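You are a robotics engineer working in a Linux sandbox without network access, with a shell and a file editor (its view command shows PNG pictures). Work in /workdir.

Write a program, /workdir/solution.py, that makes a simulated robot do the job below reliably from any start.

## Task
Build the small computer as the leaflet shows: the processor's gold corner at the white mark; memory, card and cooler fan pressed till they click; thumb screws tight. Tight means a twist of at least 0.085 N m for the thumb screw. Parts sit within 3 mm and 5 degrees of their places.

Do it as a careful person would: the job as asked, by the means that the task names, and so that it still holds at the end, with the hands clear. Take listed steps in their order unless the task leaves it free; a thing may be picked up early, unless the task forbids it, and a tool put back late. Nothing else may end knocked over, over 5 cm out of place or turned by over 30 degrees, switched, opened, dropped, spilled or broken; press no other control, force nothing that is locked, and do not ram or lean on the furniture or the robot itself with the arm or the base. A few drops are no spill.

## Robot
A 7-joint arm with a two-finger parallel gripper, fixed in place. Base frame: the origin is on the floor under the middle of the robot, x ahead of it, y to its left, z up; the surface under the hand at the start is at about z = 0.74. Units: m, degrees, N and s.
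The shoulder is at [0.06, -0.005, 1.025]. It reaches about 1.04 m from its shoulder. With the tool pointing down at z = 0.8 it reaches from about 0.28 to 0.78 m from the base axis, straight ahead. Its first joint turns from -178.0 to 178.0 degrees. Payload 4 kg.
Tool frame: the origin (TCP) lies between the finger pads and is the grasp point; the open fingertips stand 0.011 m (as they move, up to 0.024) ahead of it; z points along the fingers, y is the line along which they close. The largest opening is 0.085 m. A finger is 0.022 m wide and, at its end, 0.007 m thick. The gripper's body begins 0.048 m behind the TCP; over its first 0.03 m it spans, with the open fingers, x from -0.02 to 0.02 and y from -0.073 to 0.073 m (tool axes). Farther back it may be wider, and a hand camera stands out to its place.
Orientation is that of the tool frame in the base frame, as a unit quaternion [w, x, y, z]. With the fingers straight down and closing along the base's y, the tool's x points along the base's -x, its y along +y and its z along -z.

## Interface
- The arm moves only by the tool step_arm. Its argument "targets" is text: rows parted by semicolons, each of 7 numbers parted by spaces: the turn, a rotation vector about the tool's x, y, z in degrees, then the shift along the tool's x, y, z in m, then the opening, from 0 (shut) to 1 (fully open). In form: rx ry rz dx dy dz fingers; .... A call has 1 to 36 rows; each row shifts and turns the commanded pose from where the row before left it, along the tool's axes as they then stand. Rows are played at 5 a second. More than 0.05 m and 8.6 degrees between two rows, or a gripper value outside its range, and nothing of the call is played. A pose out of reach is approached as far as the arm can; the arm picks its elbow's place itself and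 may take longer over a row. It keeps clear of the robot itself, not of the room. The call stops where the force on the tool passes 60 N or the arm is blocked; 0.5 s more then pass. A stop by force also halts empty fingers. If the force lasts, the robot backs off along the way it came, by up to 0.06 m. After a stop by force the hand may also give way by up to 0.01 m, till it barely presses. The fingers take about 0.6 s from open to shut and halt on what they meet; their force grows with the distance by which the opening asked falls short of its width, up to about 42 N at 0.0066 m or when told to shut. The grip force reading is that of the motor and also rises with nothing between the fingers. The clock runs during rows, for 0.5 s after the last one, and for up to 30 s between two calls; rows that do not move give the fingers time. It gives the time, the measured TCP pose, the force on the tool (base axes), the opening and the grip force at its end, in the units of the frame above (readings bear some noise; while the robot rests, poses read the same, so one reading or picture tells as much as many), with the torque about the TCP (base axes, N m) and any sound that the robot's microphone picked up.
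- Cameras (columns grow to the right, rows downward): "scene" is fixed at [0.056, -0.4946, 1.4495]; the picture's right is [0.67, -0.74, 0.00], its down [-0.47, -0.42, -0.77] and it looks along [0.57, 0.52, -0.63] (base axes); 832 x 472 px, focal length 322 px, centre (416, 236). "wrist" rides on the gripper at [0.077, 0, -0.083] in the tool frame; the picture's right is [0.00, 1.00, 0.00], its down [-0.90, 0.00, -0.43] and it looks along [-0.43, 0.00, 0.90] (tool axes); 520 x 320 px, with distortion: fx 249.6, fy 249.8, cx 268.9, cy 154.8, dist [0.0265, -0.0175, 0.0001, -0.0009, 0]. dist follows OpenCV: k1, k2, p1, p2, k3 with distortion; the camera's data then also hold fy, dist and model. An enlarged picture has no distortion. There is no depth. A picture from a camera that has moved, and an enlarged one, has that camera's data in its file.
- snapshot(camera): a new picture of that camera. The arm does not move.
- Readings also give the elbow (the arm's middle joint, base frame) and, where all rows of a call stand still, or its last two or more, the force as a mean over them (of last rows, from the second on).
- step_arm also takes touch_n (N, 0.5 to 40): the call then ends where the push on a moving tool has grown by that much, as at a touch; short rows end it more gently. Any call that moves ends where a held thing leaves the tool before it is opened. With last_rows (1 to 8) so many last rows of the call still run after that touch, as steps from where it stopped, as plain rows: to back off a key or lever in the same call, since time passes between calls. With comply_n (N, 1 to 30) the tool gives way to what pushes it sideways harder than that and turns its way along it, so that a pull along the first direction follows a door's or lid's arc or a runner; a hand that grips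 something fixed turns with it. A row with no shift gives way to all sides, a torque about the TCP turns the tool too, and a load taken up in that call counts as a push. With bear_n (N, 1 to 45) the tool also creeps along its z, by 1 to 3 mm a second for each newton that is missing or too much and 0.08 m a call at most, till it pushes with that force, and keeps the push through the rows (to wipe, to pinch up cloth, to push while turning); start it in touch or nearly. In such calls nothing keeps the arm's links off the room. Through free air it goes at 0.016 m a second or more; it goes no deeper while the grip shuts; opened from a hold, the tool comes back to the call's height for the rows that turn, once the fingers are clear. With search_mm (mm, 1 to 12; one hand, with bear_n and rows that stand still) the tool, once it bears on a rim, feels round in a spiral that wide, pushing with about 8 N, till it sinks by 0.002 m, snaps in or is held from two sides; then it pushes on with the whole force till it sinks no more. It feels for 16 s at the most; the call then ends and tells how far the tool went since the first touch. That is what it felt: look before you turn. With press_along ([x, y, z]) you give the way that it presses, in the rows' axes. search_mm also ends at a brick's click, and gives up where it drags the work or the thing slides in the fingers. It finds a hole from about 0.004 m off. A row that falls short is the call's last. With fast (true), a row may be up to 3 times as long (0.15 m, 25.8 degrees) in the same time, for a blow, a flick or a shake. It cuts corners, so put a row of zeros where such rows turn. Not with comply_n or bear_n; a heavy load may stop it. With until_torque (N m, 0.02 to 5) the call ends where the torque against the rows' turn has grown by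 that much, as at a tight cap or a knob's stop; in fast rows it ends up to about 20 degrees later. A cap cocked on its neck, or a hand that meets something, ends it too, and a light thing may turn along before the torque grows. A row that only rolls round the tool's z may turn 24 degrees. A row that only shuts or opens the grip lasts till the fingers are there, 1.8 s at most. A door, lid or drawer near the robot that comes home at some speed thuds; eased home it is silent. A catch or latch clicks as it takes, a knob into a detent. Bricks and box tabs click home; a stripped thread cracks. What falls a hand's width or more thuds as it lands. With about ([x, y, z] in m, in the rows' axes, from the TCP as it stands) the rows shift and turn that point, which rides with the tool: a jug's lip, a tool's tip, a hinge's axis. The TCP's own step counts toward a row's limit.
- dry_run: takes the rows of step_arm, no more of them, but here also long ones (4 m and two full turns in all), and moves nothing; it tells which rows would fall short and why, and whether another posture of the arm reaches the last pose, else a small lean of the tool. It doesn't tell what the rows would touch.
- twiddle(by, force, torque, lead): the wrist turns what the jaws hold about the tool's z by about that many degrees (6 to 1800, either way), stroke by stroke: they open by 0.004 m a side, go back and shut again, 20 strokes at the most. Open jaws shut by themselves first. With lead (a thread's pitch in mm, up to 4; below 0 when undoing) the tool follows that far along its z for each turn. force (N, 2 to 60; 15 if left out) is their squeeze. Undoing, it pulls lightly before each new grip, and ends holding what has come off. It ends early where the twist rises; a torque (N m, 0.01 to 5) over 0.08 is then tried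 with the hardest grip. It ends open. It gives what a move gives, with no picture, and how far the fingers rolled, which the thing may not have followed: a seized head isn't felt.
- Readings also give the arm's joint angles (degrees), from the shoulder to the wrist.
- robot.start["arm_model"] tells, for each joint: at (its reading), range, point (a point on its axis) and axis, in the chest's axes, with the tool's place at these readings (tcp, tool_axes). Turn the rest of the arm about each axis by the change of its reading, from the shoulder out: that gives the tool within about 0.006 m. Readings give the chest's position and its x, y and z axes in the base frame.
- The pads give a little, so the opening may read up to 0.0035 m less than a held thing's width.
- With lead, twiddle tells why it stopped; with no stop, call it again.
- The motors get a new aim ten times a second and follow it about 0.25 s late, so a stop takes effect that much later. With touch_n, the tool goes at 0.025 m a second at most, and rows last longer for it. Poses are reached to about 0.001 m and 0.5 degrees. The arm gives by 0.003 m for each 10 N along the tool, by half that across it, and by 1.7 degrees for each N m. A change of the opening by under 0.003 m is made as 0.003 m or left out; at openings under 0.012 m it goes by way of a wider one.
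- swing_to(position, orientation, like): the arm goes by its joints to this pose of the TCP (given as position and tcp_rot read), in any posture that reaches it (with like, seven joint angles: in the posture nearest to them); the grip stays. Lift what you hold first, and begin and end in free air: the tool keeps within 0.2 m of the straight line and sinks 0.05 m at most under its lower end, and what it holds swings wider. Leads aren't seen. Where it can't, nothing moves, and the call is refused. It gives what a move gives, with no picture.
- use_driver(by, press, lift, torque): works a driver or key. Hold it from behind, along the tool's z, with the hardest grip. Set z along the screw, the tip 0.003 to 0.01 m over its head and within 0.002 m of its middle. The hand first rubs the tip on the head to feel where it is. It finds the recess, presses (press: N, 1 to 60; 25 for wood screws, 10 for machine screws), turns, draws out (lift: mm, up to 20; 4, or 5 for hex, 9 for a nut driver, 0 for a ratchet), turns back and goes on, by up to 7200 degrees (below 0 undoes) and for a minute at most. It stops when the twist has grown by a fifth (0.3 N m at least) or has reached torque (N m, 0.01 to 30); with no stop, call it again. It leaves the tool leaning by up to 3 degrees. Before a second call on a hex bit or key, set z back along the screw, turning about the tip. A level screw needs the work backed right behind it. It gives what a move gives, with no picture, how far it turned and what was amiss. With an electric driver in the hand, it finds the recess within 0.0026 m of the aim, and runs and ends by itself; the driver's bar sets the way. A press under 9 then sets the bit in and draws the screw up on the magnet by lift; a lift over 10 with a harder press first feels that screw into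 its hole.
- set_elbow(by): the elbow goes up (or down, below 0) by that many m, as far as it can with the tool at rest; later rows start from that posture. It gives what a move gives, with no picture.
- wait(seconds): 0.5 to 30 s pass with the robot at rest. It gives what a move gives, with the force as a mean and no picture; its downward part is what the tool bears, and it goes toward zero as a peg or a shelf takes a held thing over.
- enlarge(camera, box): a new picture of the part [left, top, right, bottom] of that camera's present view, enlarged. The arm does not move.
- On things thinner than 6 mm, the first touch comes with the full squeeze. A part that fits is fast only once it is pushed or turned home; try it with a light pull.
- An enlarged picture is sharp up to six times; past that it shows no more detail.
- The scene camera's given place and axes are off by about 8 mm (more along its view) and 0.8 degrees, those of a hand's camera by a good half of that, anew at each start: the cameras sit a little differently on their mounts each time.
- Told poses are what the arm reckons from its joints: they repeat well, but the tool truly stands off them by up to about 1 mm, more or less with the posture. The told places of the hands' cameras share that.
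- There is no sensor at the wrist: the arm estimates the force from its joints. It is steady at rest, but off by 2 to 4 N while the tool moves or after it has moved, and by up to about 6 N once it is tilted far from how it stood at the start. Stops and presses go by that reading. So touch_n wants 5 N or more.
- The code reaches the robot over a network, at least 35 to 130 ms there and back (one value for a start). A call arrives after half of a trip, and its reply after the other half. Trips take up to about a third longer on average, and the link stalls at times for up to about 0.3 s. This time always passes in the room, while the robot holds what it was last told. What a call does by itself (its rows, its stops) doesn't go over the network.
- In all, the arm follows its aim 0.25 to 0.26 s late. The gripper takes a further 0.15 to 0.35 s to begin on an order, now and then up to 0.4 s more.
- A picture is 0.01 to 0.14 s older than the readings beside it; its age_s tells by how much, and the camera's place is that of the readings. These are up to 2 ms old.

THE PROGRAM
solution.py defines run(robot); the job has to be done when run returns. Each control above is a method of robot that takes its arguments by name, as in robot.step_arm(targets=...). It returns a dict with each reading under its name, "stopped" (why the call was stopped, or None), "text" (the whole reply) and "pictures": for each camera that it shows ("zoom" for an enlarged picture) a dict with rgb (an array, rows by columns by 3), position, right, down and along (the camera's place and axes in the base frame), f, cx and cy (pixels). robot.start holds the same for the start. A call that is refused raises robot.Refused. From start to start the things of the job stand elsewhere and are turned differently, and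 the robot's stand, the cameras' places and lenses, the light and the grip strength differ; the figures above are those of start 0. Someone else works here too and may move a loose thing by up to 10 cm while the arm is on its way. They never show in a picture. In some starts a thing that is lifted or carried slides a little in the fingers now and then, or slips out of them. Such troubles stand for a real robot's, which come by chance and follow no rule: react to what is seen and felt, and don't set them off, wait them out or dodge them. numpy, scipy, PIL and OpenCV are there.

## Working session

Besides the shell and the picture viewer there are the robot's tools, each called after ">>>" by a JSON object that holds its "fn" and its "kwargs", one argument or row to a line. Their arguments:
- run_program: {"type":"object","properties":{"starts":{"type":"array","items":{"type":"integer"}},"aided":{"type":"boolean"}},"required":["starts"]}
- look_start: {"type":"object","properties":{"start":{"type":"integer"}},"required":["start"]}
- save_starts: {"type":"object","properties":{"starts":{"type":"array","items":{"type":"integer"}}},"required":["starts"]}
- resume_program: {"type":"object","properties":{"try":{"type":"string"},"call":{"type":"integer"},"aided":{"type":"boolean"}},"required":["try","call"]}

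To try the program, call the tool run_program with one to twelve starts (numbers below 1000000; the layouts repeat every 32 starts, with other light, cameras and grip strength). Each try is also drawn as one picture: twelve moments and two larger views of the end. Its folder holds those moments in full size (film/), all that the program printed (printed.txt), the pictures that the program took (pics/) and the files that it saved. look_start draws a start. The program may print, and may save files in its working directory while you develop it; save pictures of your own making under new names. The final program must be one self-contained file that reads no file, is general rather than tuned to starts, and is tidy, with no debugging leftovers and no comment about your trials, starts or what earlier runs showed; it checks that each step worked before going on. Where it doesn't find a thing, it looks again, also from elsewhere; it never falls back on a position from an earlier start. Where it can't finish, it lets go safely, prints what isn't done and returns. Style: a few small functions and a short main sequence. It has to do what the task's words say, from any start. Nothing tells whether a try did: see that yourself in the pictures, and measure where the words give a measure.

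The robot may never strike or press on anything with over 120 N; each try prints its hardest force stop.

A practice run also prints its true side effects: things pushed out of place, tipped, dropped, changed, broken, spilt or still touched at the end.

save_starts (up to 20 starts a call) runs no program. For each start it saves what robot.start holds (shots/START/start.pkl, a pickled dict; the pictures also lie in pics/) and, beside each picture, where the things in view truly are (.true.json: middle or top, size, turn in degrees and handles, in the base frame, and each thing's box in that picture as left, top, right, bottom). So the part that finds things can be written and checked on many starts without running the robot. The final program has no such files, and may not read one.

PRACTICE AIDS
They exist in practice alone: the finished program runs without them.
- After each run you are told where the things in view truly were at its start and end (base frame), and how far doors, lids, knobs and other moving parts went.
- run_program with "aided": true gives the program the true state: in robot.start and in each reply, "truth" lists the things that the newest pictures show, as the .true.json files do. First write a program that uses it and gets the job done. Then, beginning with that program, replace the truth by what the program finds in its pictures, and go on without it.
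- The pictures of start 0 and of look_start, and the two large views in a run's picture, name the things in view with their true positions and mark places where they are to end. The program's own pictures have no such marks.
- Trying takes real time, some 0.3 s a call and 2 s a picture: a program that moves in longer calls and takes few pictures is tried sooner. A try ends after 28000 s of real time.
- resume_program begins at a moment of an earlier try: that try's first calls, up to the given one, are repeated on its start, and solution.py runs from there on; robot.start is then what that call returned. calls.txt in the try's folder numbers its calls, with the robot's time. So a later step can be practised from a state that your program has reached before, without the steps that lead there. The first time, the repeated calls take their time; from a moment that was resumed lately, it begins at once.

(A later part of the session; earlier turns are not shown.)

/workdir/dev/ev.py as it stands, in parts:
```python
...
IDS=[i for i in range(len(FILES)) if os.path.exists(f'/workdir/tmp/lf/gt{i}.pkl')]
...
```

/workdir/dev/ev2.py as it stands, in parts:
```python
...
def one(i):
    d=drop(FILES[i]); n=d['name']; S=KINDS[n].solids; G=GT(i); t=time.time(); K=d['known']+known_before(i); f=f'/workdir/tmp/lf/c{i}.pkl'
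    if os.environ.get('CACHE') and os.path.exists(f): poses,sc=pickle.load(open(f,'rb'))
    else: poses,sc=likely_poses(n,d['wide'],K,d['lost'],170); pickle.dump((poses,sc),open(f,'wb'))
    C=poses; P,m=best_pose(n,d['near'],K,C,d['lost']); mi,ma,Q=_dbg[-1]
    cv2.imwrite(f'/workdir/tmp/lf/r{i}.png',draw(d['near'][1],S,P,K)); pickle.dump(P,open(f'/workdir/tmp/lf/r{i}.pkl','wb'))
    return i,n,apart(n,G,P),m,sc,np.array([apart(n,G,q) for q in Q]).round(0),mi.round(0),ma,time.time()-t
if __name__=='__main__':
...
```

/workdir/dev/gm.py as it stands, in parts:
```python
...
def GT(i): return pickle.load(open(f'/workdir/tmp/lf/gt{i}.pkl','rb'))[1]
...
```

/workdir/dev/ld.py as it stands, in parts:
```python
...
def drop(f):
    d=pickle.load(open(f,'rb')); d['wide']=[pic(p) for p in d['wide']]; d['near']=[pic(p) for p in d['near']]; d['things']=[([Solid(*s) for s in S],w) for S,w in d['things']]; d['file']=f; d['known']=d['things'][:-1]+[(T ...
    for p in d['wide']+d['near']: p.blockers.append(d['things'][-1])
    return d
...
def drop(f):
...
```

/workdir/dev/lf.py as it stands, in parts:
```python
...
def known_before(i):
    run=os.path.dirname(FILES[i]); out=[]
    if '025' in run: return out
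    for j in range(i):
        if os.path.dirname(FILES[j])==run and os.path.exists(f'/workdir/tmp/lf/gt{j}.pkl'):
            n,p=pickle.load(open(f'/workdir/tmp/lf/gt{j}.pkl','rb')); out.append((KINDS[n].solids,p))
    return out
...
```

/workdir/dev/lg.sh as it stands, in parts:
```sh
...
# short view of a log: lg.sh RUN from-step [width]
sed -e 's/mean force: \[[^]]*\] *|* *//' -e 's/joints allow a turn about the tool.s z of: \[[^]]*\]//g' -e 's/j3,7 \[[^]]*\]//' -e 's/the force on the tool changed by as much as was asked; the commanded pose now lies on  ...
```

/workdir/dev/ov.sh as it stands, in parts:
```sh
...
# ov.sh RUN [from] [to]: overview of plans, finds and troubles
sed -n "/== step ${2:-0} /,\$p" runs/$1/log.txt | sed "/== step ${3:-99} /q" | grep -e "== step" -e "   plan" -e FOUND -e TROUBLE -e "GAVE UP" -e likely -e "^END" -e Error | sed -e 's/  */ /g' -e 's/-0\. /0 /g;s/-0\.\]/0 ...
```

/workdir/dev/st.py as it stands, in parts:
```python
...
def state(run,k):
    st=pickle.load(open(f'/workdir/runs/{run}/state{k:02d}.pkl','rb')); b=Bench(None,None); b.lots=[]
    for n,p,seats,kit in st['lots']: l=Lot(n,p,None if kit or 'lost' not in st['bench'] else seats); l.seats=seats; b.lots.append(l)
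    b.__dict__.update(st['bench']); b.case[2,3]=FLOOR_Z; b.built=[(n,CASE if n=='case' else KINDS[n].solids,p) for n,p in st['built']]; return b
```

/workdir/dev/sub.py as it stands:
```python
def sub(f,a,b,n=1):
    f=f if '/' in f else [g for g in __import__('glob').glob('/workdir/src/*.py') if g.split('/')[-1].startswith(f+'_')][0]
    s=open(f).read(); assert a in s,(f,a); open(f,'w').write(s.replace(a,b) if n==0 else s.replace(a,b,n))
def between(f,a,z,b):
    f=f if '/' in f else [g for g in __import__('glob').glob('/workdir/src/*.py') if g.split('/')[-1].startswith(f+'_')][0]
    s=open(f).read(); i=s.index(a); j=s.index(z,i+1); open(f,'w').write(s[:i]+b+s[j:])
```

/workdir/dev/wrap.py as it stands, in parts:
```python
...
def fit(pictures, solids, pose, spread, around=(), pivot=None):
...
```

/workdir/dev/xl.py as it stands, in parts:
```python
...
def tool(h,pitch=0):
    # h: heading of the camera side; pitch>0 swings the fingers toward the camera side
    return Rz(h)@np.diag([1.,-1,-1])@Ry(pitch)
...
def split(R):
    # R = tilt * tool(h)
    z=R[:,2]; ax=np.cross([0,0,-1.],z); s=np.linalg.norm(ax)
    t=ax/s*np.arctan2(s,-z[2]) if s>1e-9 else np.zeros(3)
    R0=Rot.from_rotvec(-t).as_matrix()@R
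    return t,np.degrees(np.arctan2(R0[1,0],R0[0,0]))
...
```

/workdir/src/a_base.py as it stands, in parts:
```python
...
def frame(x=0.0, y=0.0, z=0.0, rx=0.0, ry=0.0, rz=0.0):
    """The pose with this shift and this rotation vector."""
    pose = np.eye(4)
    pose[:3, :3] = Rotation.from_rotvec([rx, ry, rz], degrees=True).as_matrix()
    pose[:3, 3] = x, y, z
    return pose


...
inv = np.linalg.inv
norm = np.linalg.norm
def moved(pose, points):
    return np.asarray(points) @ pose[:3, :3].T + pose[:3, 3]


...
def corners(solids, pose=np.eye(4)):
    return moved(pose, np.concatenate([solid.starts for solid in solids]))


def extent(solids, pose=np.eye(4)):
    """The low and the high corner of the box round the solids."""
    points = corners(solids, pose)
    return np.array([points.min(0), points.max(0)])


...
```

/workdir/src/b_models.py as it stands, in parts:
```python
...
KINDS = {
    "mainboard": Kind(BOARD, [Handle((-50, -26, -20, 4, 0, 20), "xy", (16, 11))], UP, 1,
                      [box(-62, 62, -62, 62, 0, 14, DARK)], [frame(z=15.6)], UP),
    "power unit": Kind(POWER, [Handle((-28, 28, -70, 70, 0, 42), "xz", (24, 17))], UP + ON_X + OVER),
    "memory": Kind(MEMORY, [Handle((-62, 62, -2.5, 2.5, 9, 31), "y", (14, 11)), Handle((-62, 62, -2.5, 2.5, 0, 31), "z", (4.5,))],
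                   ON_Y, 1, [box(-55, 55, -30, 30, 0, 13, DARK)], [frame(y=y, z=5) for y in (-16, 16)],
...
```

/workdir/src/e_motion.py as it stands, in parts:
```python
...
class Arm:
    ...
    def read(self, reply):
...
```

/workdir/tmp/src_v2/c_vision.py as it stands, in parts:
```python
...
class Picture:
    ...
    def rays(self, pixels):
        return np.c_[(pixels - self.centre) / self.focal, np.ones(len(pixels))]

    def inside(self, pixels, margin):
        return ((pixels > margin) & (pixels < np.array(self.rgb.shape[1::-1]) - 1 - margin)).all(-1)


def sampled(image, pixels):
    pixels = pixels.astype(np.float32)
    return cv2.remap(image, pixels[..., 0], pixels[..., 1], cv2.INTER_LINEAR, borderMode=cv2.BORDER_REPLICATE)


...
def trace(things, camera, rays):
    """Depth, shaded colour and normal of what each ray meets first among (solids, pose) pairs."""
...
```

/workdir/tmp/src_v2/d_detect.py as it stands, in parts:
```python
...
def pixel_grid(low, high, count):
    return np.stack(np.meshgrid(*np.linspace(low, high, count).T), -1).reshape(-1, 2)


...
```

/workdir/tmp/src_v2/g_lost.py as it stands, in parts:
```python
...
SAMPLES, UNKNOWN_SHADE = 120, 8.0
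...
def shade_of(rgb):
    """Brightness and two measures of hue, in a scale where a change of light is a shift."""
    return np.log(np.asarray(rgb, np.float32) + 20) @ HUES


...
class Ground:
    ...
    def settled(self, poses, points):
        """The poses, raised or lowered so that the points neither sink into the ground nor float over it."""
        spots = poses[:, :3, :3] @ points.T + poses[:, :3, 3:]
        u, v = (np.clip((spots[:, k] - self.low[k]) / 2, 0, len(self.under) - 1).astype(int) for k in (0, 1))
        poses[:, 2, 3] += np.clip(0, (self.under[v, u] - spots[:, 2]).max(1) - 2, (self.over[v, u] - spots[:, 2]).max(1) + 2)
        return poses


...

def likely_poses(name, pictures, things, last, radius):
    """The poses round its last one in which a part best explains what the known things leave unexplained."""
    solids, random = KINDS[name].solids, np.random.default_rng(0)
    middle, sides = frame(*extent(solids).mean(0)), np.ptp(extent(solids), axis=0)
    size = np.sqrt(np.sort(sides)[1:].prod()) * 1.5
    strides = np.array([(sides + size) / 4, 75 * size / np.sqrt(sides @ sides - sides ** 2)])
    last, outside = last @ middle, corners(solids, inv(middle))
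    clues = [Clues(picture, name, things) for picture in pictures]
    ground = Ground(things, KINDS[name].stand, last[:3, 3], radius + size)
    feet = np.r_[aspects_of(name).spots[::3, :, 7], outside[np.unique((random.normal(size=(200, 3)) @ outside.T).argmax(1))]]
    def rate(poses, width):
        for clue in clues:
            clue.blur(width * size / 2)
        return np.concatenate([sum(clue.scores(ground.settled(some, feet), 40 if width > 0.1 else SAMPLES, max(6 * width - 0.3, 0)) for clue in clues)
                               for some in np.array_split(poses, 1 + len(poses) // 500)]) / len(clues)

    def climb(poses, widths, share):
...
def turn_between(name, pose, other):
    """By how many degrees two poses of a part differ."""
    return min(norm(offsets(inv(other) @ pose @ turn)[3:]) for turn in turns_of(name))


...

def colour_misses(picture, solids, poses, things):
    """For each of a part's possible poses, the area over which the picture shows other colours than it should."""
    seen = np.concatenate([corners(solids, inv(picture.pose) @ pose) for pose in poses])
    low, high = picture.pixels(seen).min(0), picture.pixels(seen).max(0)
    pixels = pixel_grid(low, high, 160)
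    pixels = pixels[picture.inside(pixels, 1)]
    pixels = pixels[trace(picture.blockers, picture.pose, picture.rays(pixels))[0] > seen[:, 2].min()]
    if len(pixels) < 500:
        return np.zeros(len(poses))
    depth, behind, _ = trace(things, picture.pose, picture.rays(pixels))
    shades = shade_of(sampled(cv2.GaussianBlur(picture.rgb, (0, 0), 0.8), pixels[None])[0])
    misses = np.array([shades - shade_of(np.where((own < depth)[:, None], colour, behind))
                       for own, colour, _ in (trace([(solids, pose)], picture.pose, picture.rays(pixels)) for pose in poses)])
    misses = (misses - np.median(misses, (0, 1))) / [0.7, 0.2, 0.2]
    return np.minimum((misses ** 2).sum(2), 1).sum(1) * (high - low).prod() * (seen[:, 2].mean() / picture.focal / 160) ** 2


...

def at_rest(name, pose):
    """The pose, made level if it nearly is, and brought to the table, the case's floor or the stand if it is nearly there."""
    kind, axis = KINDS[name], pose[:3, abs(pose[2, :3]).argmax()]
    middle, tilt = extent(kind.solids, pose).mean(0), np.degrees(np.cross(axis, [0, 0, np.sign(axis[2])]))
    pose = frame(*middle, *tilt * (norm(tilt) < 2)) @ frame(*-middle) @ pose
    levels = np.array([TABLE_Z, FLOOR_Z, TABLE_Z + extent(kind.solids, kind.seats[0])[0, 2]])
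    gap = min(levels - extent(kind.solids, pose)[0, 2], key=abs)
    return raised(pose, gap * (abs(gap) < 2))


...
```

View /workdir/tmp/m.png

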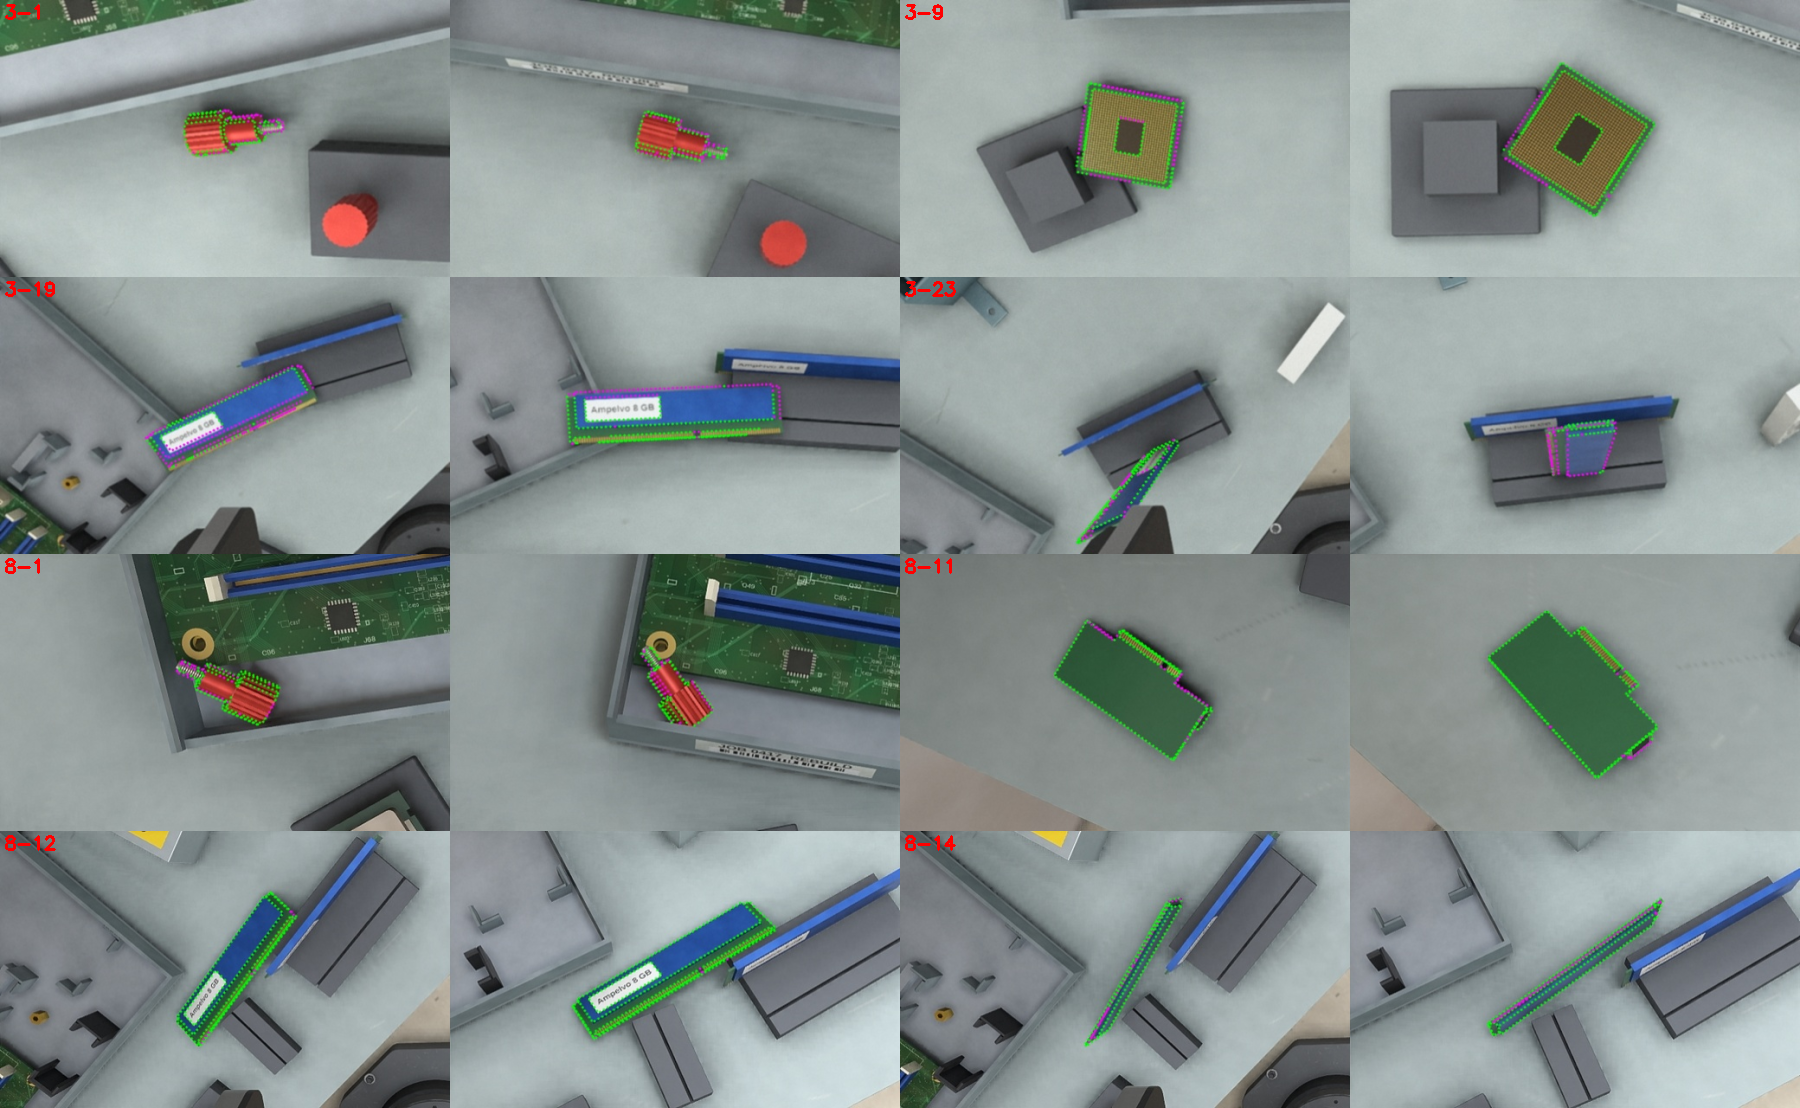

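```bash
cd /workdir && cat > dev/cl.sh <<'E'
#!/bin/bash
# cl.sh RUN from to [width]: calls in a range
awk -v a=$2 -v b=$3 '/^  c[0-9]+ /{n=substr($1,2)+0} n>=a && n<=b' runs/$1/log.txt | sed -e 's/mean force: \[[^]]*\] *|* *//' -e 's/joints allow a turn about the tool.s z of: \[[^]]*\]//g' -e 's/j3,7 \[[^]]*\]//' -e 's/the force on the tool changed by as much as was asked.*/TOUCH/g' -e 's/| stopped in.*//' -e 's/ M \[[^]]*\]//' -e 's/ cpu [0-9.]*$//' -e "s/<install//g;s/<move_part//;s/<build_in//" -e 's/-0\. /0 /g;s/-0\.\]/0]/g' -e 's/  */ /g;s/,//g' -e "s/{'touch_n': \([0-9]*\)}/t\1/" | cut -c1-${4:-135}
E
chmod +x dev/cl.sh; dev/cl.sh 027_start9 385 392; echo; dev/cl.sh 027_start9 413 422; echo; dev/cl.sh 027_start9 588 593;echo; dev/cl.sh 027_start3 219 223; echo; dev/cl.sh 027_start3 778 801; echo; dev/cl.sh 027_start3 904 908
```

```text
 c385 813s go<move<align 3 [210. 367.8 782.9] F [-1.1 0.6 0.5] w 33.9 g 0.0 
 c386 814s go<move<align 3 [208.9 367.4 783.4] F [-2.9 0.9 2.4] w 33.9 g 0.1 
 c387 816s go<move<align 3 [208.7 367.5 782.1] F [-1.6 0.9 1.9] w 33.9 g 0.1 
 c388 817s go<move<align 3 [209.7 367.4 783.5] F [-0.7 -0.6 2.8] w 33.9 g 0.0 
 c389 819s shift<take 12 t5 [209.8 367.1 778.5] F [0.6 0.9 4.8] w 33.9 g 0.2 STOP stopped in row 9: TOUCH
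felt [-0.51 0.27 0.5 -0.1 0.05 -0.32]
 c390 821s grip<take 3 [210. 367.2 778.9] F [0.6 0.5 6.0] w 30.4 g 17.5 
 c391 823s shift<take 8 [209.6 367.4 803.3] F [-0.5 0.7 1.6] w 30.4 g 17.9 
 c392 824s insert 4 [213.5 370.8 866.5] F [-0.5 1.5 1.2] w 28.7 g 0.0 STOP stopped in row 4: the held thing left the tool; the commande
TROUBLE Slipped('it slipped out of the fingers') call 392

 c413 878s go<travel<approach 17 [180.2 339.6 845.2] F [0.2 0.4 3.9] w 63.3 g 0.1 
 fit#89 approach d [ 0.92 -0.38 -1.1 -0.01 0.03 0.06] m 0.84
 c415 880s go<move<take 3 [179.9 339.4 832.8] F [-0.7 -1.0 3.2] w 33.9 g 0.1 
 c416 883s go<take 15 t8 [186.6 340.6 775.9] F [-2.0 1.3 4.5] w 33.9 g 0.1 
 c417 884s go<move<align 3 [186.5 340.6 775.9] F [-0.9 0.4 4.7] w 33.9 g 0.0 
 c418 886s go<move<align 3 [186.1 340.9 775.8] F [-0.9 -0.5 3.0] w 33.9 g 0.1 
 c419 888s shift<take 12 t5 [187.4 341.5 771. ] F [-0.4 -1.1 4.7] w 33.9 g 0.0 STOP stopped in row 9: TOUCH
felt [ 0.19 -0.38 1.06 0.06 -0.07 0.25]
 c420 890s grip<take 3 [187.3 341.4 771.3] F [-0.5 -1.1 8.1] w 30.4 g 17.9 
 c421 892s shift<take 8 [187.6 341.8 796.4] F [-0.1 -2.4 0.2] w 30.4 g 18.4 
 c422 895s go<travel<insert 19 [188.2 341.7 871.6] F [1.4 -0.5 3.6] w 28.0 g 0.1 STOP stopped in row 3: the held thing left the tool; t
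TROUBLE Slipped('it slipped out of the fingers') call 422

 c588 1236s go<move<align 3 [ 54.5 704.7 764.7] F [0.1 -0.8 2.5] w 62.3 g 0.0 
 c589 1237s go<move<align 3 [ 54.9 704.9 765. ] F [1.7 2.6 1.8] w 62.3 g 0.0 
 c590 1238s go<move<align 3 [ 55.4 704.6 765.6] F [0.2 1.1 1.9] w 62.3 g 0.1 
 c591 1239s go<move<align 3 [ 55.4 704.6 765.4] F [0.1 0.7 1.8] w 62.3 g 0.1 
felt [-0.42 -0.04 -0.2 0.15 0.06 0. ]
 c592 1241s grip<take 3 [ 55.3 704.6 765.5] F [0.5 1.2 2.0] w 50.0 g 40.1 
 c593 1243s shift<take 8 [ 55.2 704.8 789.2] F [0.5 1.3 0.8] w 34.3 g 2.1 STOP stopped in row 7: the held thing left the tool; the comm
TROUBLE Slipped('it slipped out of the fingers') call 593

 c223 490s go<move<align 4 [374.4 223.2 789.2] F [-0.2 0.0 0.3] w 0.0 g 33.3 STOP stopped in row 4: the held thing left the tool; the c
TROUBLE Slipped('it slipped out of the fingers') call 223

 c778 1808s shift<take 12 t5 [487. 176.2 778. ] F [-0.3 -0.5 0.8] w 34.4 g 0.1 
 c779 1809s go<move<align 3 [485.9 177.7 779.9] F [0.9 0.4 -0.5] w 34.4 g 0.1 
 c780 1811s go<move<align 3 [487.2 176.4 781.3] F [0.3 0.8 -0.8] w 34.4 g 0.0 
 c781 1812s go<move<align 3 [486.4 175.9 780.9] F [0.1 1.2 -0.9] w 34.4 g 0.1 
 c782 1813s go<move<align 3 [486.2 176. 780.6] F [0.4 0.8 -1.2] w 34.4 g 0.1 
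 c783 1814s go<move<align 3 [485.5 176.8 780.7] F [1.0 0.4 -0.9] w 34.4 g 0.1 
 c784 1816s go<move<align 3 [486.5 176.8 780.8] F [0.5 0.8 -0.3] w 34.4 g 0.0 
 c785 1817s go<move<align 3 [486.5 176.8 780.9] F [0.1 0.8 -0.6] w 34.4 g 0.2 
felt [ 0.24 0.36 -0.09 -0.22 0.15 -0.19]
 c786 1819s grip<take 3 [486.5 176.8 781. ] F [0.1 1.1 -0.5] w 30.4 g 16.9 
 c787 1821s shift<take 8 [486.3 176.6 806.2] F [1.1 0.9 -1.0] w 30.4 g 16.5 
 c788 1828s go<travel<insert 34 [509. 71.7 862.3] F [0.9 2.1 0.2] w 30.4 g 16.3 
 fit#164 measure_held d [ 0.27 1.51 0.52 0.54 -1. 0 ] m 0.32
 fit#165 measure_held d [-4.82 1.08 -0.26 0.36 0.18 0. ] m 0.32
 fit#166 measure_held d [-3.65 3.27 0.44 0.28 -0.11 -1.04] m 0.3
held [ 1.37 -0.31 0. -1. 0. -0.54] 0.32
 fit#167 measure_host d [-0.13 1.02 0.14 0 0 -0.27] m 0.77
 c793 1833s go<move<align 4 [509. 72.4 845.5] F [-0.3 1.0 -0.1] w 30.4 g 16.6 
 c794 1834s go<move<align 3 [508.5 71.6 844.4] F [0.6 0.9 0.5] w 30.4 g 16.4 
 c795 1836s go<move<align 3 [509. 72.4 845.2] F [0.9 -0.4 -0.9] w 30.4 g 16.8 
 c796 1837s go<move<align 3 [509.4 71.9 844.9] F [1.3 0.5 -0.6] w 30.4 g 17.0 
 c797 1838s go<move<align 3 [508.2 72.2 845.1] F [1.8 0.0 -0.5] w 30.4 g 16.9 
 c798 1839s go<move<align 3 [509.3 72. 845. ] F [1.0 1.3 0.4] w 30.4 g 16.5 
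 c799 1840s go<move<align 3 [509.3 72. 844.9] F [0.9 1.3 0.5] w 30.4 g 17.1 
 c800 1843s shift<lower<insert 11 t7 [508.6 72.8 840. ] F [1.0 0.7 0.3] w 30.4 g 15.7 STOP stopped in row 9: TOUCH
depth [-3.46 0.03 -0.75 -0.12 -0.26 0.21]
 c801 1844s lower<insert<insert 4 {'bear_n': 10 'search_mm': 3} [508.5 72.7 836.1] F [0.7 1.2 0.1] w 28.8 g 0.1 STOP stopped in row 4: 
TROUBLE Slipped('it slipped out of the fingers') call 801

 c905 2132s go<travel<approach 28 [522.2 49.9 924.2] F [2.0 -0.9 0.3] w 37.3 g 0.1 
 fit#196 approach d [ 0.24 1.24 -3.58 3.12 -0.47 -0.01] m 0.78
 c907 2133s go<move<take 3 [521.8 53.3 913.7] F [1.8 -0.5 -0.3] w 17.3 g 0.1 
 c908 2135s go<take 21 t8 [522. 53.7 900.3] F [1.7 0.4 -1.0] w 17.3 g 0.0 STOP stopped in row 6: TOUCH
TROUBLE Trouble('the fingers met something') call 908
```

```bash
cd /workdir && dev/cl.sh 027_start8 476 482; echo; dev/cl.sh 027_start8 503 518; echo; dev/cl.sh 027_start8 850 856;echo; dev/cl.sh 027_start8 880 886; echo; dev/cl.sh 027_start9 858 885; echo; dev/cl.sh 027_start9 110 115;  dev/cl.sh 027_start9 206 209; dev/cl.sh 027_start9 233 238
```

```text
 c476 997s go<travel<approach 23 [110.9 543.4 845.5] F [-0.6 -0.7 -2.0] w 47.3 g 0.2 
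 fit#101 approach d [ 0.31 -0.07 0.17 0.06 -0.01 0. ] m 0.74
 c478 998s go<move<take 3 [110.8 543.1 835.4] F [0.6 -2.4 -0.9] w 27.2 g 0.1 
 c479 1002s go<take 17 t8 [111.3 542.4 770.3] F [-0.4 -1.6 4.4] w 27.7 g 0.1 
 c480 1004s go<move<align 3 [111.5 542.8 769.9] F [-0.2 -5.4 14.7] w 27.7 g 2.1 
 c481 1005s go<move<align 3 [111.4 543.3 769.9] F [0.6 -5.7 22.5] w 28.0 g 3.0 
felt [ 4.71 0.42 -3.34 0 0.23 -0.19]
 c482 1006s grip<take 3 [111.8 545.1 773.1] F [-0.3 -4.5 25.5] w 17.6 g 44.1 
TROUBLE Trouble('the fingers did not close on it') call 482

 c503 1060s go<travel<approach 22 [107.6 545.9 844.5] F [0.0 -2.7 0.0] w 47.3 g 0.1 
 fit#103 approach d [ 0.26 0.33 0. 0.03 0 0. ] m 0.73
 c505 1062s go<move<take 3 [106.2 546.1 833.9] F [-0.9 -1.2 -2.6] w 27.2 g 0.0 
 c506 1066s go<take 16 t8 [106.5 547.1 770.6] F [0.6 -1.2 2.8] w 27.2 g 0.2 
 c507 1067s go<move<align 3 [106.7 547.1 770.3] F [-0.5 -2.6 15.2] w 27.7 g 1.3 
felt [ 5.27 0.34 -3.16 0.14 0.33 0.23]
 c508 1069s grip<take 3 [107.3 548. 774.2] F [-0.8 -3.9 19.2] w 15.7 g 44.0 
 c509 1071s shift<take 8 [105.7 545.9 788.8] F [-2.7 -1.6 0.6] w 5.3 g 41.5 
 c510 1079s go<travel<insert 36 [489.5 112.3 930.8] F [-1.8 -0.4 -2.0] w 1.7 g 36.7 
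 c511 1081s go<travel<insert 7 [489.1 111.4 863.4] F [-0.4 -2.2 -1.8] w 1.7 g 36.6 
 fit#104 measure_held d [-0.73 -0.11 0.42 -0.32 -0.22 0 ] m 0.05
 fit#105 measure_held d [ 1.55 -2.58 1.3 -0.3 -0.02 0. ] m 0.11
 fit#106 measure_held d [ 3.65 -4.82 0.96 -0.25 0.01 2.07] m 0.11
held [ 0.8 0.24 0. 0.32 0 -0.22] 0.05
TROUBLE Trouble('it does not sit in the hand as it should') call 514
 c515 1085s shift<let_go 8 t8 [489.5 111.9 845.6] F [0.0 -2.1 -1.3] w 1.7 g 36.9 STOP stopped in row 6: TOUCH
 c516 1086s grip<release<let_go 3 [489.6 111.8 845.6] F [-0.1 -1.6 -2.1] w 12.9 g 0.2 | heard: thud
 c517 1088s shift<release<let_go 8 [489.2 111.9 876. ] F [-2.3 -0.9 -4.2] w 12.9 g 0.1 | heard: thud
 c518 1090s shift<let_go 7 [489. 111.9 916.2] F [-1.6 -2.4 -3.8] w 12.9 g 0.1 
 SEARCH 12 after call 518

 c850 2085s go<take 15 t8 [550. 159.3 773.9] F [-0.8 -0.3 1.0] w 45.1 g 0.0 
 c851 2086s go<move<align 3 [549.1 156.8 771.1] F [-1.7 0.3 -0.8] w 45.1 g 0.1 
 c852 2088s go<move<align 3 [549.2 156.8 771.1] F [-1.6 0.3 -0.8] w 45.1 g 0.1 
 c853 2089s go<move<align 3 [549.9 157.7 771.1] F [-1.0 -0.4 0.1] w 45.1 g 0.0 
 c854 2090s go<move<align 3 [549. 157.6 770.5] F [-0.6 0.6 -1.7] w 45.1 g 0.1 
 c855 2091s go<move<align 3 [549. 157.5 770.4] F [-0.6 0.5 -1.6] w 45.1 g 0.2 
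felt [-0.29 -0.06 0.29 0.01 -0.1 0.04]
 c856 2093s grip<take 3 [549.8 158. 772.8] F [-0.3 -0.2 2.7] w 0.0 g 35.3 
TROUBLE Trouble('the fingers did not close on it') call 856

 c880 2159s go<take 16 t8 [548.7 151.6 772.8] F [-1.1 -1.0 -0.2] w 43.1 g 0.0 
 c881 2160s go<move<align 3 [548.3 150.5 768.7] F [-0.7 0.3 0.6] w 43.1 g 0.1 
 c882 2162s go<move<align 3 [549.3 150.4 768.7] F [-2.1 0.5 -0.4] w 43.1 g 0.1 
 c883 2163s go<move<align 3 [548.6 150.6 769.7] F [-1.5 0.5 -0.5] w 43.1 g 0.0 
 c884 2164s go<move<align 3 [548.5 150.5 768.5] F [-0.8 -1.5 -1.2] w 43.1 g 0.0 
 c885 2165s go<move<align 3 [548.8 150.2 769. ] F [-1.5 -1.6 -1.0] w 43.1 g 0.0 
felt [-0.18 -0.14 0.02 -0.14 -0.19 -0.05]
 c886 2167s grip<take 3 [550.5 151.8 775.5] F [-1.4 0.1 10.2] w 4.8 g 41.0 
TROUBLE Trouble('the fingers did not close on it') call 886

 c858 1784s go<move<take 3 [476.9 281.6 834.3] F [0.2 0.5 3.2] w 34.3 g 0.1 
 c859 1788s go<take 12 t8 [477.4 282.9 790.6] F [0.7 -0.6 3.6] w 34.3 g 0.0 
 c860 1789s go<move<align 3 [476.2 282.7 790.6] F [0.4 -1.8 2.1] w 34.3 g 0.1 
 c861 1790s go<move<align 3 [476.6 282.6 790.6] F [0.0 2.4 2.9] w 34.3 g 0.0 
 c862 1791s go<move<align 3 [477.7 282.6 790.1] F [-0.6 0.7 3.1] w 34.3 g 0.0 
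 c863 1792s go<move<align 3 [476.8 283.1 789.9] F [1.5 0.1 2.0] w 34.3 g 0.0 
 c864 1794s go<move<align 3 [476.9 282.9 791. ] F [1.5 1.0 2.1] w 34.3 g 0.1 
 c865 1795s go<move<align 3 [477.2 281.6 790.5] F [-1.4 0.1 1.1] w 34.3 g 0.1 
 c866 1796s go<move<align 3 [476.4 283. 790.2] F [1.4 0.1 1.7] w 34.3 g 0.0 
 c867 1799s shift<take 12 t5 [477.1 283.6 783.6] F [1.2 1.0 5.2] w 34.3 g 0.1 STOP stopped in row 12: TOUCH
felt [-2.32 -0.57 1.59 -0.17 0.19 -0.27]
 c868 1800s grip<take 3 [477.5 283.6 784.1] F [1.9 1.6 5.0] w 30.8 g 18.1 
 c869 1803s shift<take 8 [477.3 283.9 808.7] F [0.6 1.9 1.5] w 30.8 g 19.0 
 c870 1810s go<travel<insert 36 [572.5 216.1 893.9] F [1.9 1.1 -0.2] w 30.8 g 18.8 
 c871 1811s go<travel<insert 2 [572.5 216.3 893.8] F [2.0 1.2 -0.2] w 30.8 g 18.1 
 fit#166 measure_held d [ 0.19 -2.7 0.38 0.14 -0.72 0 ] m 0.77
 fit#167 measure_held d [-2.3 -2.27 0.38 0.04 -0.72 0 ] m 0.82
 fit#168 measure_held d [-2.34 -2.44 0.37 -0.1 -0.73 0.13] m 0.82
held [ 2.74 -0.11 0 0.72 0 -0.14] 0.77
 fit#169 measure_host d [ 0.67 0.16 -0.2 0. 0 0.09] m 0.94
 c876 1815s go<move<align 4 [572.5 213.9 876.3] F [2.4 1.7 -0.1] w 30.8 g 18.7 
 c877 1816s go<move<align 3 [572.4 214. 876.4] F [0.5 0.8 -0.1] w 30.8 g 18.2 
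 c878 1819s shift<lower<insert 12 t7 [573.2 213.9 872.8] F [0.8 1.4 0.3] w 30.8 g 18.4 STOP stopped in row 10: TOUCH
depth [-4.84 -0.18 -0.65 -0.17 0.08 0.02]
 c879 1836s lower<insert<insert 4 {'bear_n': 10 'search_mm': 3} [574.1 212.3 870. ] F [-2.2 2.2 9.4] w 31.1 g 19.3 | the tool went sinc
searched [-2.02 1.31 -1.66 0.87 0.26 -0.25] None
 c880 1838s grip<release<put_down 3 [574. 212.4 870.1] F [1.7 2.7 0.9] w 39.9 g 0.0 
 c881 1841s shift<release<put_down 11 [575.7 211.7 910.3] F [2.0 1.4 -0.5] w 39.9 g 0.0 
 SEARCH 17 after call 881
 c882 1842s go<look_round<find_lost 2 [576.2 211.8 970.4] F [-0.2 1.7 -0.5] w 39.9 g 0.1 
 c883 1848s go<travel<look_round 25 [ 599.7 37.1 1045.5] F [0.6 0.0 1.2] w 85.1 g 0.0 
 c885 1851s go<travel<look_round 12 [ 419. 139.1 1044. ] F [3.0 1.8 1.5] w 85.1 g 0.1 

 c111 205s go<move<take 3 [220.6 479. 832.4] F [-0.5 1.6 2.0] w 15.0 g 0.0 
 c112 209s go<take 16 t8 [224.1 473.2 771.9] F [-0.7 2.0 1.8] w 15.0 g 0.1 
 c113 210s go<move<align 3 [223.9 471.5 769. ] F [0.1 1.9 3.5] w 15.0 g 0.0 
 c114 211s go<move<align 3 [223.7 471.4 767.9] F [-0.7 1.7 2.0] w 15.0 g 0.1 
felt [-0.23 -0.06 0.11 0.03 0.13 -0.14]
 c115 213s grip<take 3 [222.6 472.6 770.8] F [-1.4 1.4 6.0] w 0.0 g 29.8 
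TROUBLE Trouble('the fingers did not close on it') call 115
 c206 435s go<travel<approach 20 [397.5 208. 845.5] F [0.4 0.5 3.3] w 46.5 g 0.0 
 fit#59 approach d [-0.3 0.72 0.23 0.9 1.16 -1.06] m 0.65
 c208 436s go<move<take 3 [397.4 207.9 835.2] F [2.1 1.7 3.7] w 26.2 g 0.1 
 c209 438s go<take 16 t8 [397.5 207.6 809.9] F [-0.9 0.8 2.7] w 26.2 g 0.2 STOP stopped in row 8: TOUCH
TROUBLE Trouble('the fingers met something') call 209
 c233 502s go<travel<approach 32 [422.5 174.7 844.3] F [0.3 0.2 1.7] w 61.2 g 0.0 
 fit#61 approach d [-3.22 -0.49 -0.71 -0.02 0.23 0 ] m 0.4
 c235 504s go<move<take 3 [423.1 170. 834.4] F [1.2 -1.3 3.7] w 41.3 g 0.0 
 c236 507s go<take 16 t8 [422.1 170.4 770.4] F [0.0 -2.1 2.5] w 41.3 g 0.0 
 c237 509s go<move<align 3 [422.2 170.6 766.6] F [1.5 -0.2 4.9] w 41.3 g 0.0 
felt [-0.29 0.07 -0.02 -0.18 -0.1 0.19]
 c238 510s grip<take 3 [422.4 170.1 767.4] F [0.1 -2.2 5.4] w 12.3 g 39.9 
TROUBLE Trouble('the fingers did not close on it') call 238
```

```bash
cd /workdir && grep -h "go<take.*STOP" runs/02[4-7]*/log.txt | cut -c1-110; grep -h -A60 "plan ('STAND" runs/027*/log.txt | grep -e "plan (" -e "^depth" -e "^searched" -e "^held" -e SEARCH | sed -e 's/  */ /g' | cut -c1-100 | awk '/plan .\x27STAND/{p=1} /SEARCH/{p=0} p' | head -70
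```

```text
  c406 988s go<take<move_part 13 {'touch_n': 8} [707.3 271.3 798.4] F [0.0, -2.4, -1.9] M [0.45, 0.15, 0.2] w 
  c134 266s go<take<move_part 16 {'touch_n': 8} [306.2 341.8 787.3] F [1.2, 1.3, 0.5] M [-0.09, 0.14, 0.24] w 
  c908 2135s go<take<move_part 21 {'touch_n': 8} [522.   53.7 900.3] F [1.7, 0.4, -1.0] M [0.01, 0.06, 0.23] w
  c932 2203s go<take<move_part 21 {'touch_n': 8} [522.   54.2 904.8] F [2.1, 0.8, -1.6] M [-0.01, -0.02, 0.46]
  c956 2272s go<take<move_part 21 {'touch_n': 8} [522.1  53.6 904.7] F [1.1, -1.2, 0.1] M [-0.07, -0.09, 0.27]
  c209 438s go<take<move_part 16 {'touch_n': 8} [397.5 207.6 809.9] F [-0.9, 0.8, 2.7] M [-0.37, 0.21, 0.2] w 
 plan ('STAND', array([0., 0., 1.])) hold [ -0. -20.43 35.18] [ 0. 0.61 -0.79] lean 52 37 [14. 9. 0.
held [ 0.13 -0.21 -0. -0.29 0. 0.38] 0.49
depth [ 0.04 -0.23 0.4 0.34 0.13 0.07]
 plan ('STAND', array([0., 0., 1.])) hold [30.63 34. 26.05] [-0.87 0. -0.5 ] lean 28 60 [20. 8. 0. 3
held [-0.17 -0.15 0. -0.44 0. -0.07] 0.84
depth [ 0.24 0.16 1.63 0.03 -0.03 -0.13]
 plan ('STAND', array([0., 0., 1.])) hold [ -0. -21.8 33.89] [ 0. 0.71 -0.71] lean 45 45 [14. 9. 0. 
held [-4.47 -0.38 -0.85 -1.07 -5.48 -0.05] 0.64
depth [0.11 0.18 7.38 0.25 0.1 0.09]
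searched [-0.04 -0.68 5.58 0.07 -0.52 0.96] None
held [-2.2 -0.11 1.91 -0.39 -5.27 0.08] 0.76
depth [-0.09 -0.44 7.87 0.3 -0.17 0.21]
searched [-1.58 1.53 5.7 0.37 0.31 0.83] None
held [-1.32 0.17 4.16 -0.29 0. 0.36] 0.49
 plan ('STAND', array([0., 0., 1.])) hold [ -0. -21.8 33.89] [ 0. 0.71 -0.71] lean 46 45 [14. 9. 0. 
held [-5.14 0.16 -0.48 0.13 -5.97 0.15] 0.67
depth [ 0.39 -0.18 7.35 0.11 0.1 -0.16]
searched [-1.29 0.73 5.61 -0.18 0.39 -0.06] None
held [-0.22 -0.01 2.66 0.33 -6.19 0.06] 0.7
depth [ 0.13 -0.76 2.02 -0.15 -0.02 0.06]
 plan ('STAND', array([0., 1., 0.])) hold [-17.75 -6.71 24. ] [ 0.87 -0.5 0. ] lean 30 60 [48. 6. 0.
held [0.12 0.03 0. 0.54 0. 0.14] 0.73
depth [-0.01 5.68 0.23 -0.13 0.02 0.26]
searched [-3.02 -0.39 2.37 0.1 0.35 1.32] stopped in row 4: it sank and bears again, or is held from
 plan ('STAND', array([0., 0., 1.])) hold [28.67 34. 29.24] [-0.71 -0. -0.71] lean 45 45 [20. 8. 0. 
held [-1.04 -0.1 0. 0.14 0. 0.05] 0.83
depth [ 0.15 0.06 7.04 0.15 -0.27 0.03]
searched [ 2.66 0.56 -1.22 0. 0.79 1.64] None
 plan ('STAND', array([-1., 0., 0.])) hold [-21.23 -19.86 15.5 ] [0.79 0.61 0. ] lean 49 37 [31. 4.5
held [ 1.37 -0.31 0. -1. 0. -0.54] 0.32
depth [-3.46 0.03 -0.75 -0.12 -0.26 0.21]
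 plan ('STAND', array([1., 0., 0.])) hold [51.23 19.86 15.5 ] [-0.79 -0.61 0. ] lean 45 37 [31. 4.5 
held [-0.23 -0.52 0. -1.1 0. 1.92] 0.56
depth [ 4.79 -1.5 0.32 -0.06 0.16 0.16]
searched [-2.11 -0.83 0.52 1.37 0.34 0.58] None
 plan ('STAND', array([0., 1., 0.])) hold [-8.92 45.27 19.5 ] [ 0.5 -0.87 -0. ] lean 53 30 [15. 11. 
 plan ('STAND', array([0., 1., 0.])) hold [-8.92 45.27 19.5 ] [ 0.5 -0.87 -0. ] lean 53 30 [15. 11. 
held [ 0.8 0.24 0. 0.32 -0. -0.22] 0.05
 plan ('STAND', array([-1., 0., 0.])) hold [-9.78 0. -0.79] [ 0.71 -0. 0.71] lean 45 45 [ 5. 14. 0. 
held [ 0.5 -0.16 -0. 0. 0. 0.04] 0.82
depth [ 2.17 -0.38 0.8 0.04 -0.22 0.19]
 plan ('STAND', array([-1., 0., 0.])) hold [-72.95 0. 20. ] [ 1. -0. 0.] lean 0 0 [ 5. 14. 0. 17.] c
held [ 0.31 -0.05 -0. -0.08 -0. 0.5 ] 0.69
depth [-3.7 0.27 -0.25 0.08 0.19 0.06]
searched [ 1.27 2.31 -0.24 -0.17 -0.63 -0.49] None
 plan ('STAND', array([0., 0., 1.])) hold [-15.85 9.15 33.88] [ 0.61 -0.35 -0.71] lean 43 45 [14. 12
held [ 0.29 -0.13 -0.51 -0.18 -1.89 -0.28] 0.79
depth [ 0.42 0.13 0.41 0.11 -0.18 0.06]
 plan ('STAND', array([0., 0., 1.])) hold [30.63 34. 26.05] [-0.87 0. -0.5 ] lean 28 60 [20. 8. 0. 3
held [ 0.31 -0.03 -0. -0.26 0. -0.08] 0.92
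depth [-0.47 -0.44 7.94 -0.32 0.34 -0.11]
searched [-0.75 -3.4 0.33 -0.52 0.46 -1.12] None
 plan ('STAND', array([-1., 0., 0.])) hold [-52.89 -18.21 15.5 ] [ 0.87 0.5 -0. ] lean 53 30 [31. 4.
held [ 2.74 -0.11 -0. 0.72 -0. -0.14] 0.77
depth [-4.84 -0.18 -0.65 -0.17 0.08 0.02]
searched [-2.02 1.31 -1.66 0.87 0.26 -0.25] None
 plan ('STAND', array([1., 0., 0.])) hold [12.89 18.21 15.5 ] [-0.87 -0.5 -0. ] lean 44 30 [31. 4.5 
held [ 0.69 -0.01 0. 0.22 -0. 0.2 ] 0.78
depth [ 4.72 0.23 -0.52 -0.16 -0.1 0.2 ]
searched [-0.98 0.35 2.79 -0.17 0.53 0.76] stopped in row 4: it sank and bears again, or is held fro
```

```bash
cd /workdir && python - <<'E'
exec(open('/workdir/dev/sub.py').read())
# finder
sub('g','def likely_poses(name, pictures, things, last, radius):\n    """The poses round its last one in which a part best explains what the known things leave unexplained."""',
 'def likely_poses(name, pictures, things, fellows, last, radius=170):\n    """The poses round its last one, and off its fellows\' middles, in which a part best explains the pictures."""')
sub('g','''        return np.concatenate([sum(clue.scores(ground.settled(some, feet), 40 if width > 0.1 else SAMPLES, max(6 * width - 0.3, 0)) for clue in clues)
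                               for some in np.array_split(poses, 1 + len(poses) // 500)]) / len(clues)
''','''        batches = [ground.settled(batch, feet) for batch in np.array_split(poses, 1 + len(poses) // 500)]
        scores = [np.mean([clue.scores(batch, 40 if width > 0.1 else SAMPLES, max(6 * width - 0.3, 0)) for clue in clues], 0)
                  for batch in batches]
        return np.concatenate(scores) - sum(norm(poses[:, :3, 3] - fellow, axis=1) < 8 for fellow in fellows)
''')
between('g','def colour_misses(','def at_rest(','''def colour_gains(picture, solids, poses, things):
    """For each of a part's possible poses, the area that it explains better than the known things do, and all that it covers."""
    seen = np.concatenate([corners(solids, inv(picture.pose) @ pose) for pose in poses])
    low, high = picture.pixels(seen).min(0), picture.pixels(seen).max(0)
    pixels = pixel_grid(low - 20, high + 20, 160)
    pixels = pixels[picture.inside(pixels, 1)]
    pixels = pixels[trace(picture.blockers, picture.pose, picture.rays(pixels))[0] > seen[:, 2].min()]
    if len(pixels) < 500:
        return np.zeros((2, len(poses)))
    depth, behind, _ = trace(things, picture.pose, picture.rays(pixels))
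    depths, colours, _ = map(np.array, zip(*(trace([(solids, pose)], picture.pose, picture.rays(pixels)) for pose in poses)))
    shades = shade_of(sampled(cv2.GaussianBlur(picture.rgb, (0, 0), 0.8), pixels[None])[0])
    misses = shades - shade_of([behind, *np.where((depths < depth)[..., None], colours, behind)])
    misses = np.minimum((((misses - np.median(misses, (0, 1))) / [0.7, 0.2, 0.2]) ** 2).sum(2), 1).sum(1)
    return np.array([misses[0] - misses[1:], (depths < depth).sum(1)]) * (high - low + 40).prod() * (seen[:, 2].mean() / picture.focal / 160) ** 2


def best_pose(name, pictures, things, poses, last):
    """Of a part's possible poses, the one that close pictures bear out best, in doubt the one most like its last.

    Also gives the share of its edges, and that of its area, which speak for it.
    """
    solids = KINDS[name].solids
    middle, sides = frame(*extent(solids).mean(0)), np.ptp(extent(solids), axis=0)
    spread = [2, 2, 2, *230 / np.sqrt(sides @ sides - sides ** 2)]
    poses, matches = zip(*(fit(pictures, solids, pose, spread, things, pose @ middle) for pose in poses))
    gains, areas = np.mean([colour_gains(picture, solids, poses, things) for picture in pictures], 0)
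    _dbg.append((gains, areas, np.array(matches), poses))  #D
    merits = gains - [turn_between(name, pose, last) / 30 for pose in poses]
    best = np.argmax(np.where(np.array(matches) > max(matches) - 0.12, merits, -np.inf))
    again = fit(pictures, solids, poses[best], spread, things, poses[best] @ middle)
    return *max(again, (poses[best], matches[best]), key=lambda result: result[1]), gains[best] / (areas[best] + 1)


''')
sub('g','''    kind, axis = KINDS[name], pose[:3, abs(pose[2, :3]).argmax()]
''','''    if name == "thumb screw":
        pose = pose @ frame(rz=np.degrees(np.arctan2(pose[2, 1], pose[2, 0])))
    kind, axis = KINDS[name], pose[:3, abs(pose[2, :3]).argmax()]
''')
s=open('dev/ev2.py').read()
s=s.replace("K,d['lost'],170)","K,[],d['lost'])").replace("P,m=best_pose","P,m,sh=best_pose").replace("mi,ma,Q=_dbg[-1]","mi,ar,ma,Q=_dbg[-1]; mi=mi.max()-mi").replace("ma,time.time()-t","ma,sh,time.time()-t")
s+="    print('share',[(r[0],r[1][:3],round(r[8],2),round(r[3],2)) for r in sorted(R,key=lambda r:r[8]) if r[2]<3][:14])\n"
open('dev/ev2.py','w').write(s)
E
cat > dev/ev3.py <<'E'
# false positives: the true part is known, search again for the same kind
exec(open('/workdir/dev/ev.py').read().split('def one')[0])
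_dbg=[]
def one(i):
    d=drop(FILES[i]); n=d['name']; S=KINDS[n].solids; G=GT(i); K=d['known']+known_before(i)+[(S,G)]
    mid=extent(S).mean(0); fel=[moved(G,mid)]+[moved(p,mid) for s,p in known_before(i) if s is S]
    b=state(FILES[i].split('/')[-2],1); fel+=[moved(l.pose@s,mid) for l in b.lots if l.name==n for s in l.seats]
    poses,sc=likely_poses(n,d['wide'],K,fel,d['lost']); P,m,sh=best_pose(n,d['wide'],K,poses[:4],d['lost'])
    return '%d %s sc %.2f m %.2f sh %.2f d %.0f'%(i,n[:4],sc,m,sh,min(norm(moved(P,mid)-f) for f in fel))
if __name__=='__main__':
    with mp.Pool(2) as pool: print(' | '.join(pool.map(one,[int(a) for a in sys.argv[1:]] or IDS[::2],1)))
E
export OMP_NUM_THREADS=1; (CACHE=1 timeout 1500 python dev/ev2.py > tmp/ev2.txt 2>&1; timeout 1500 python dev/ev3.py > tmp/ev3.txt 2>&1) &
sleep 1; echo started
```

```text
started
```

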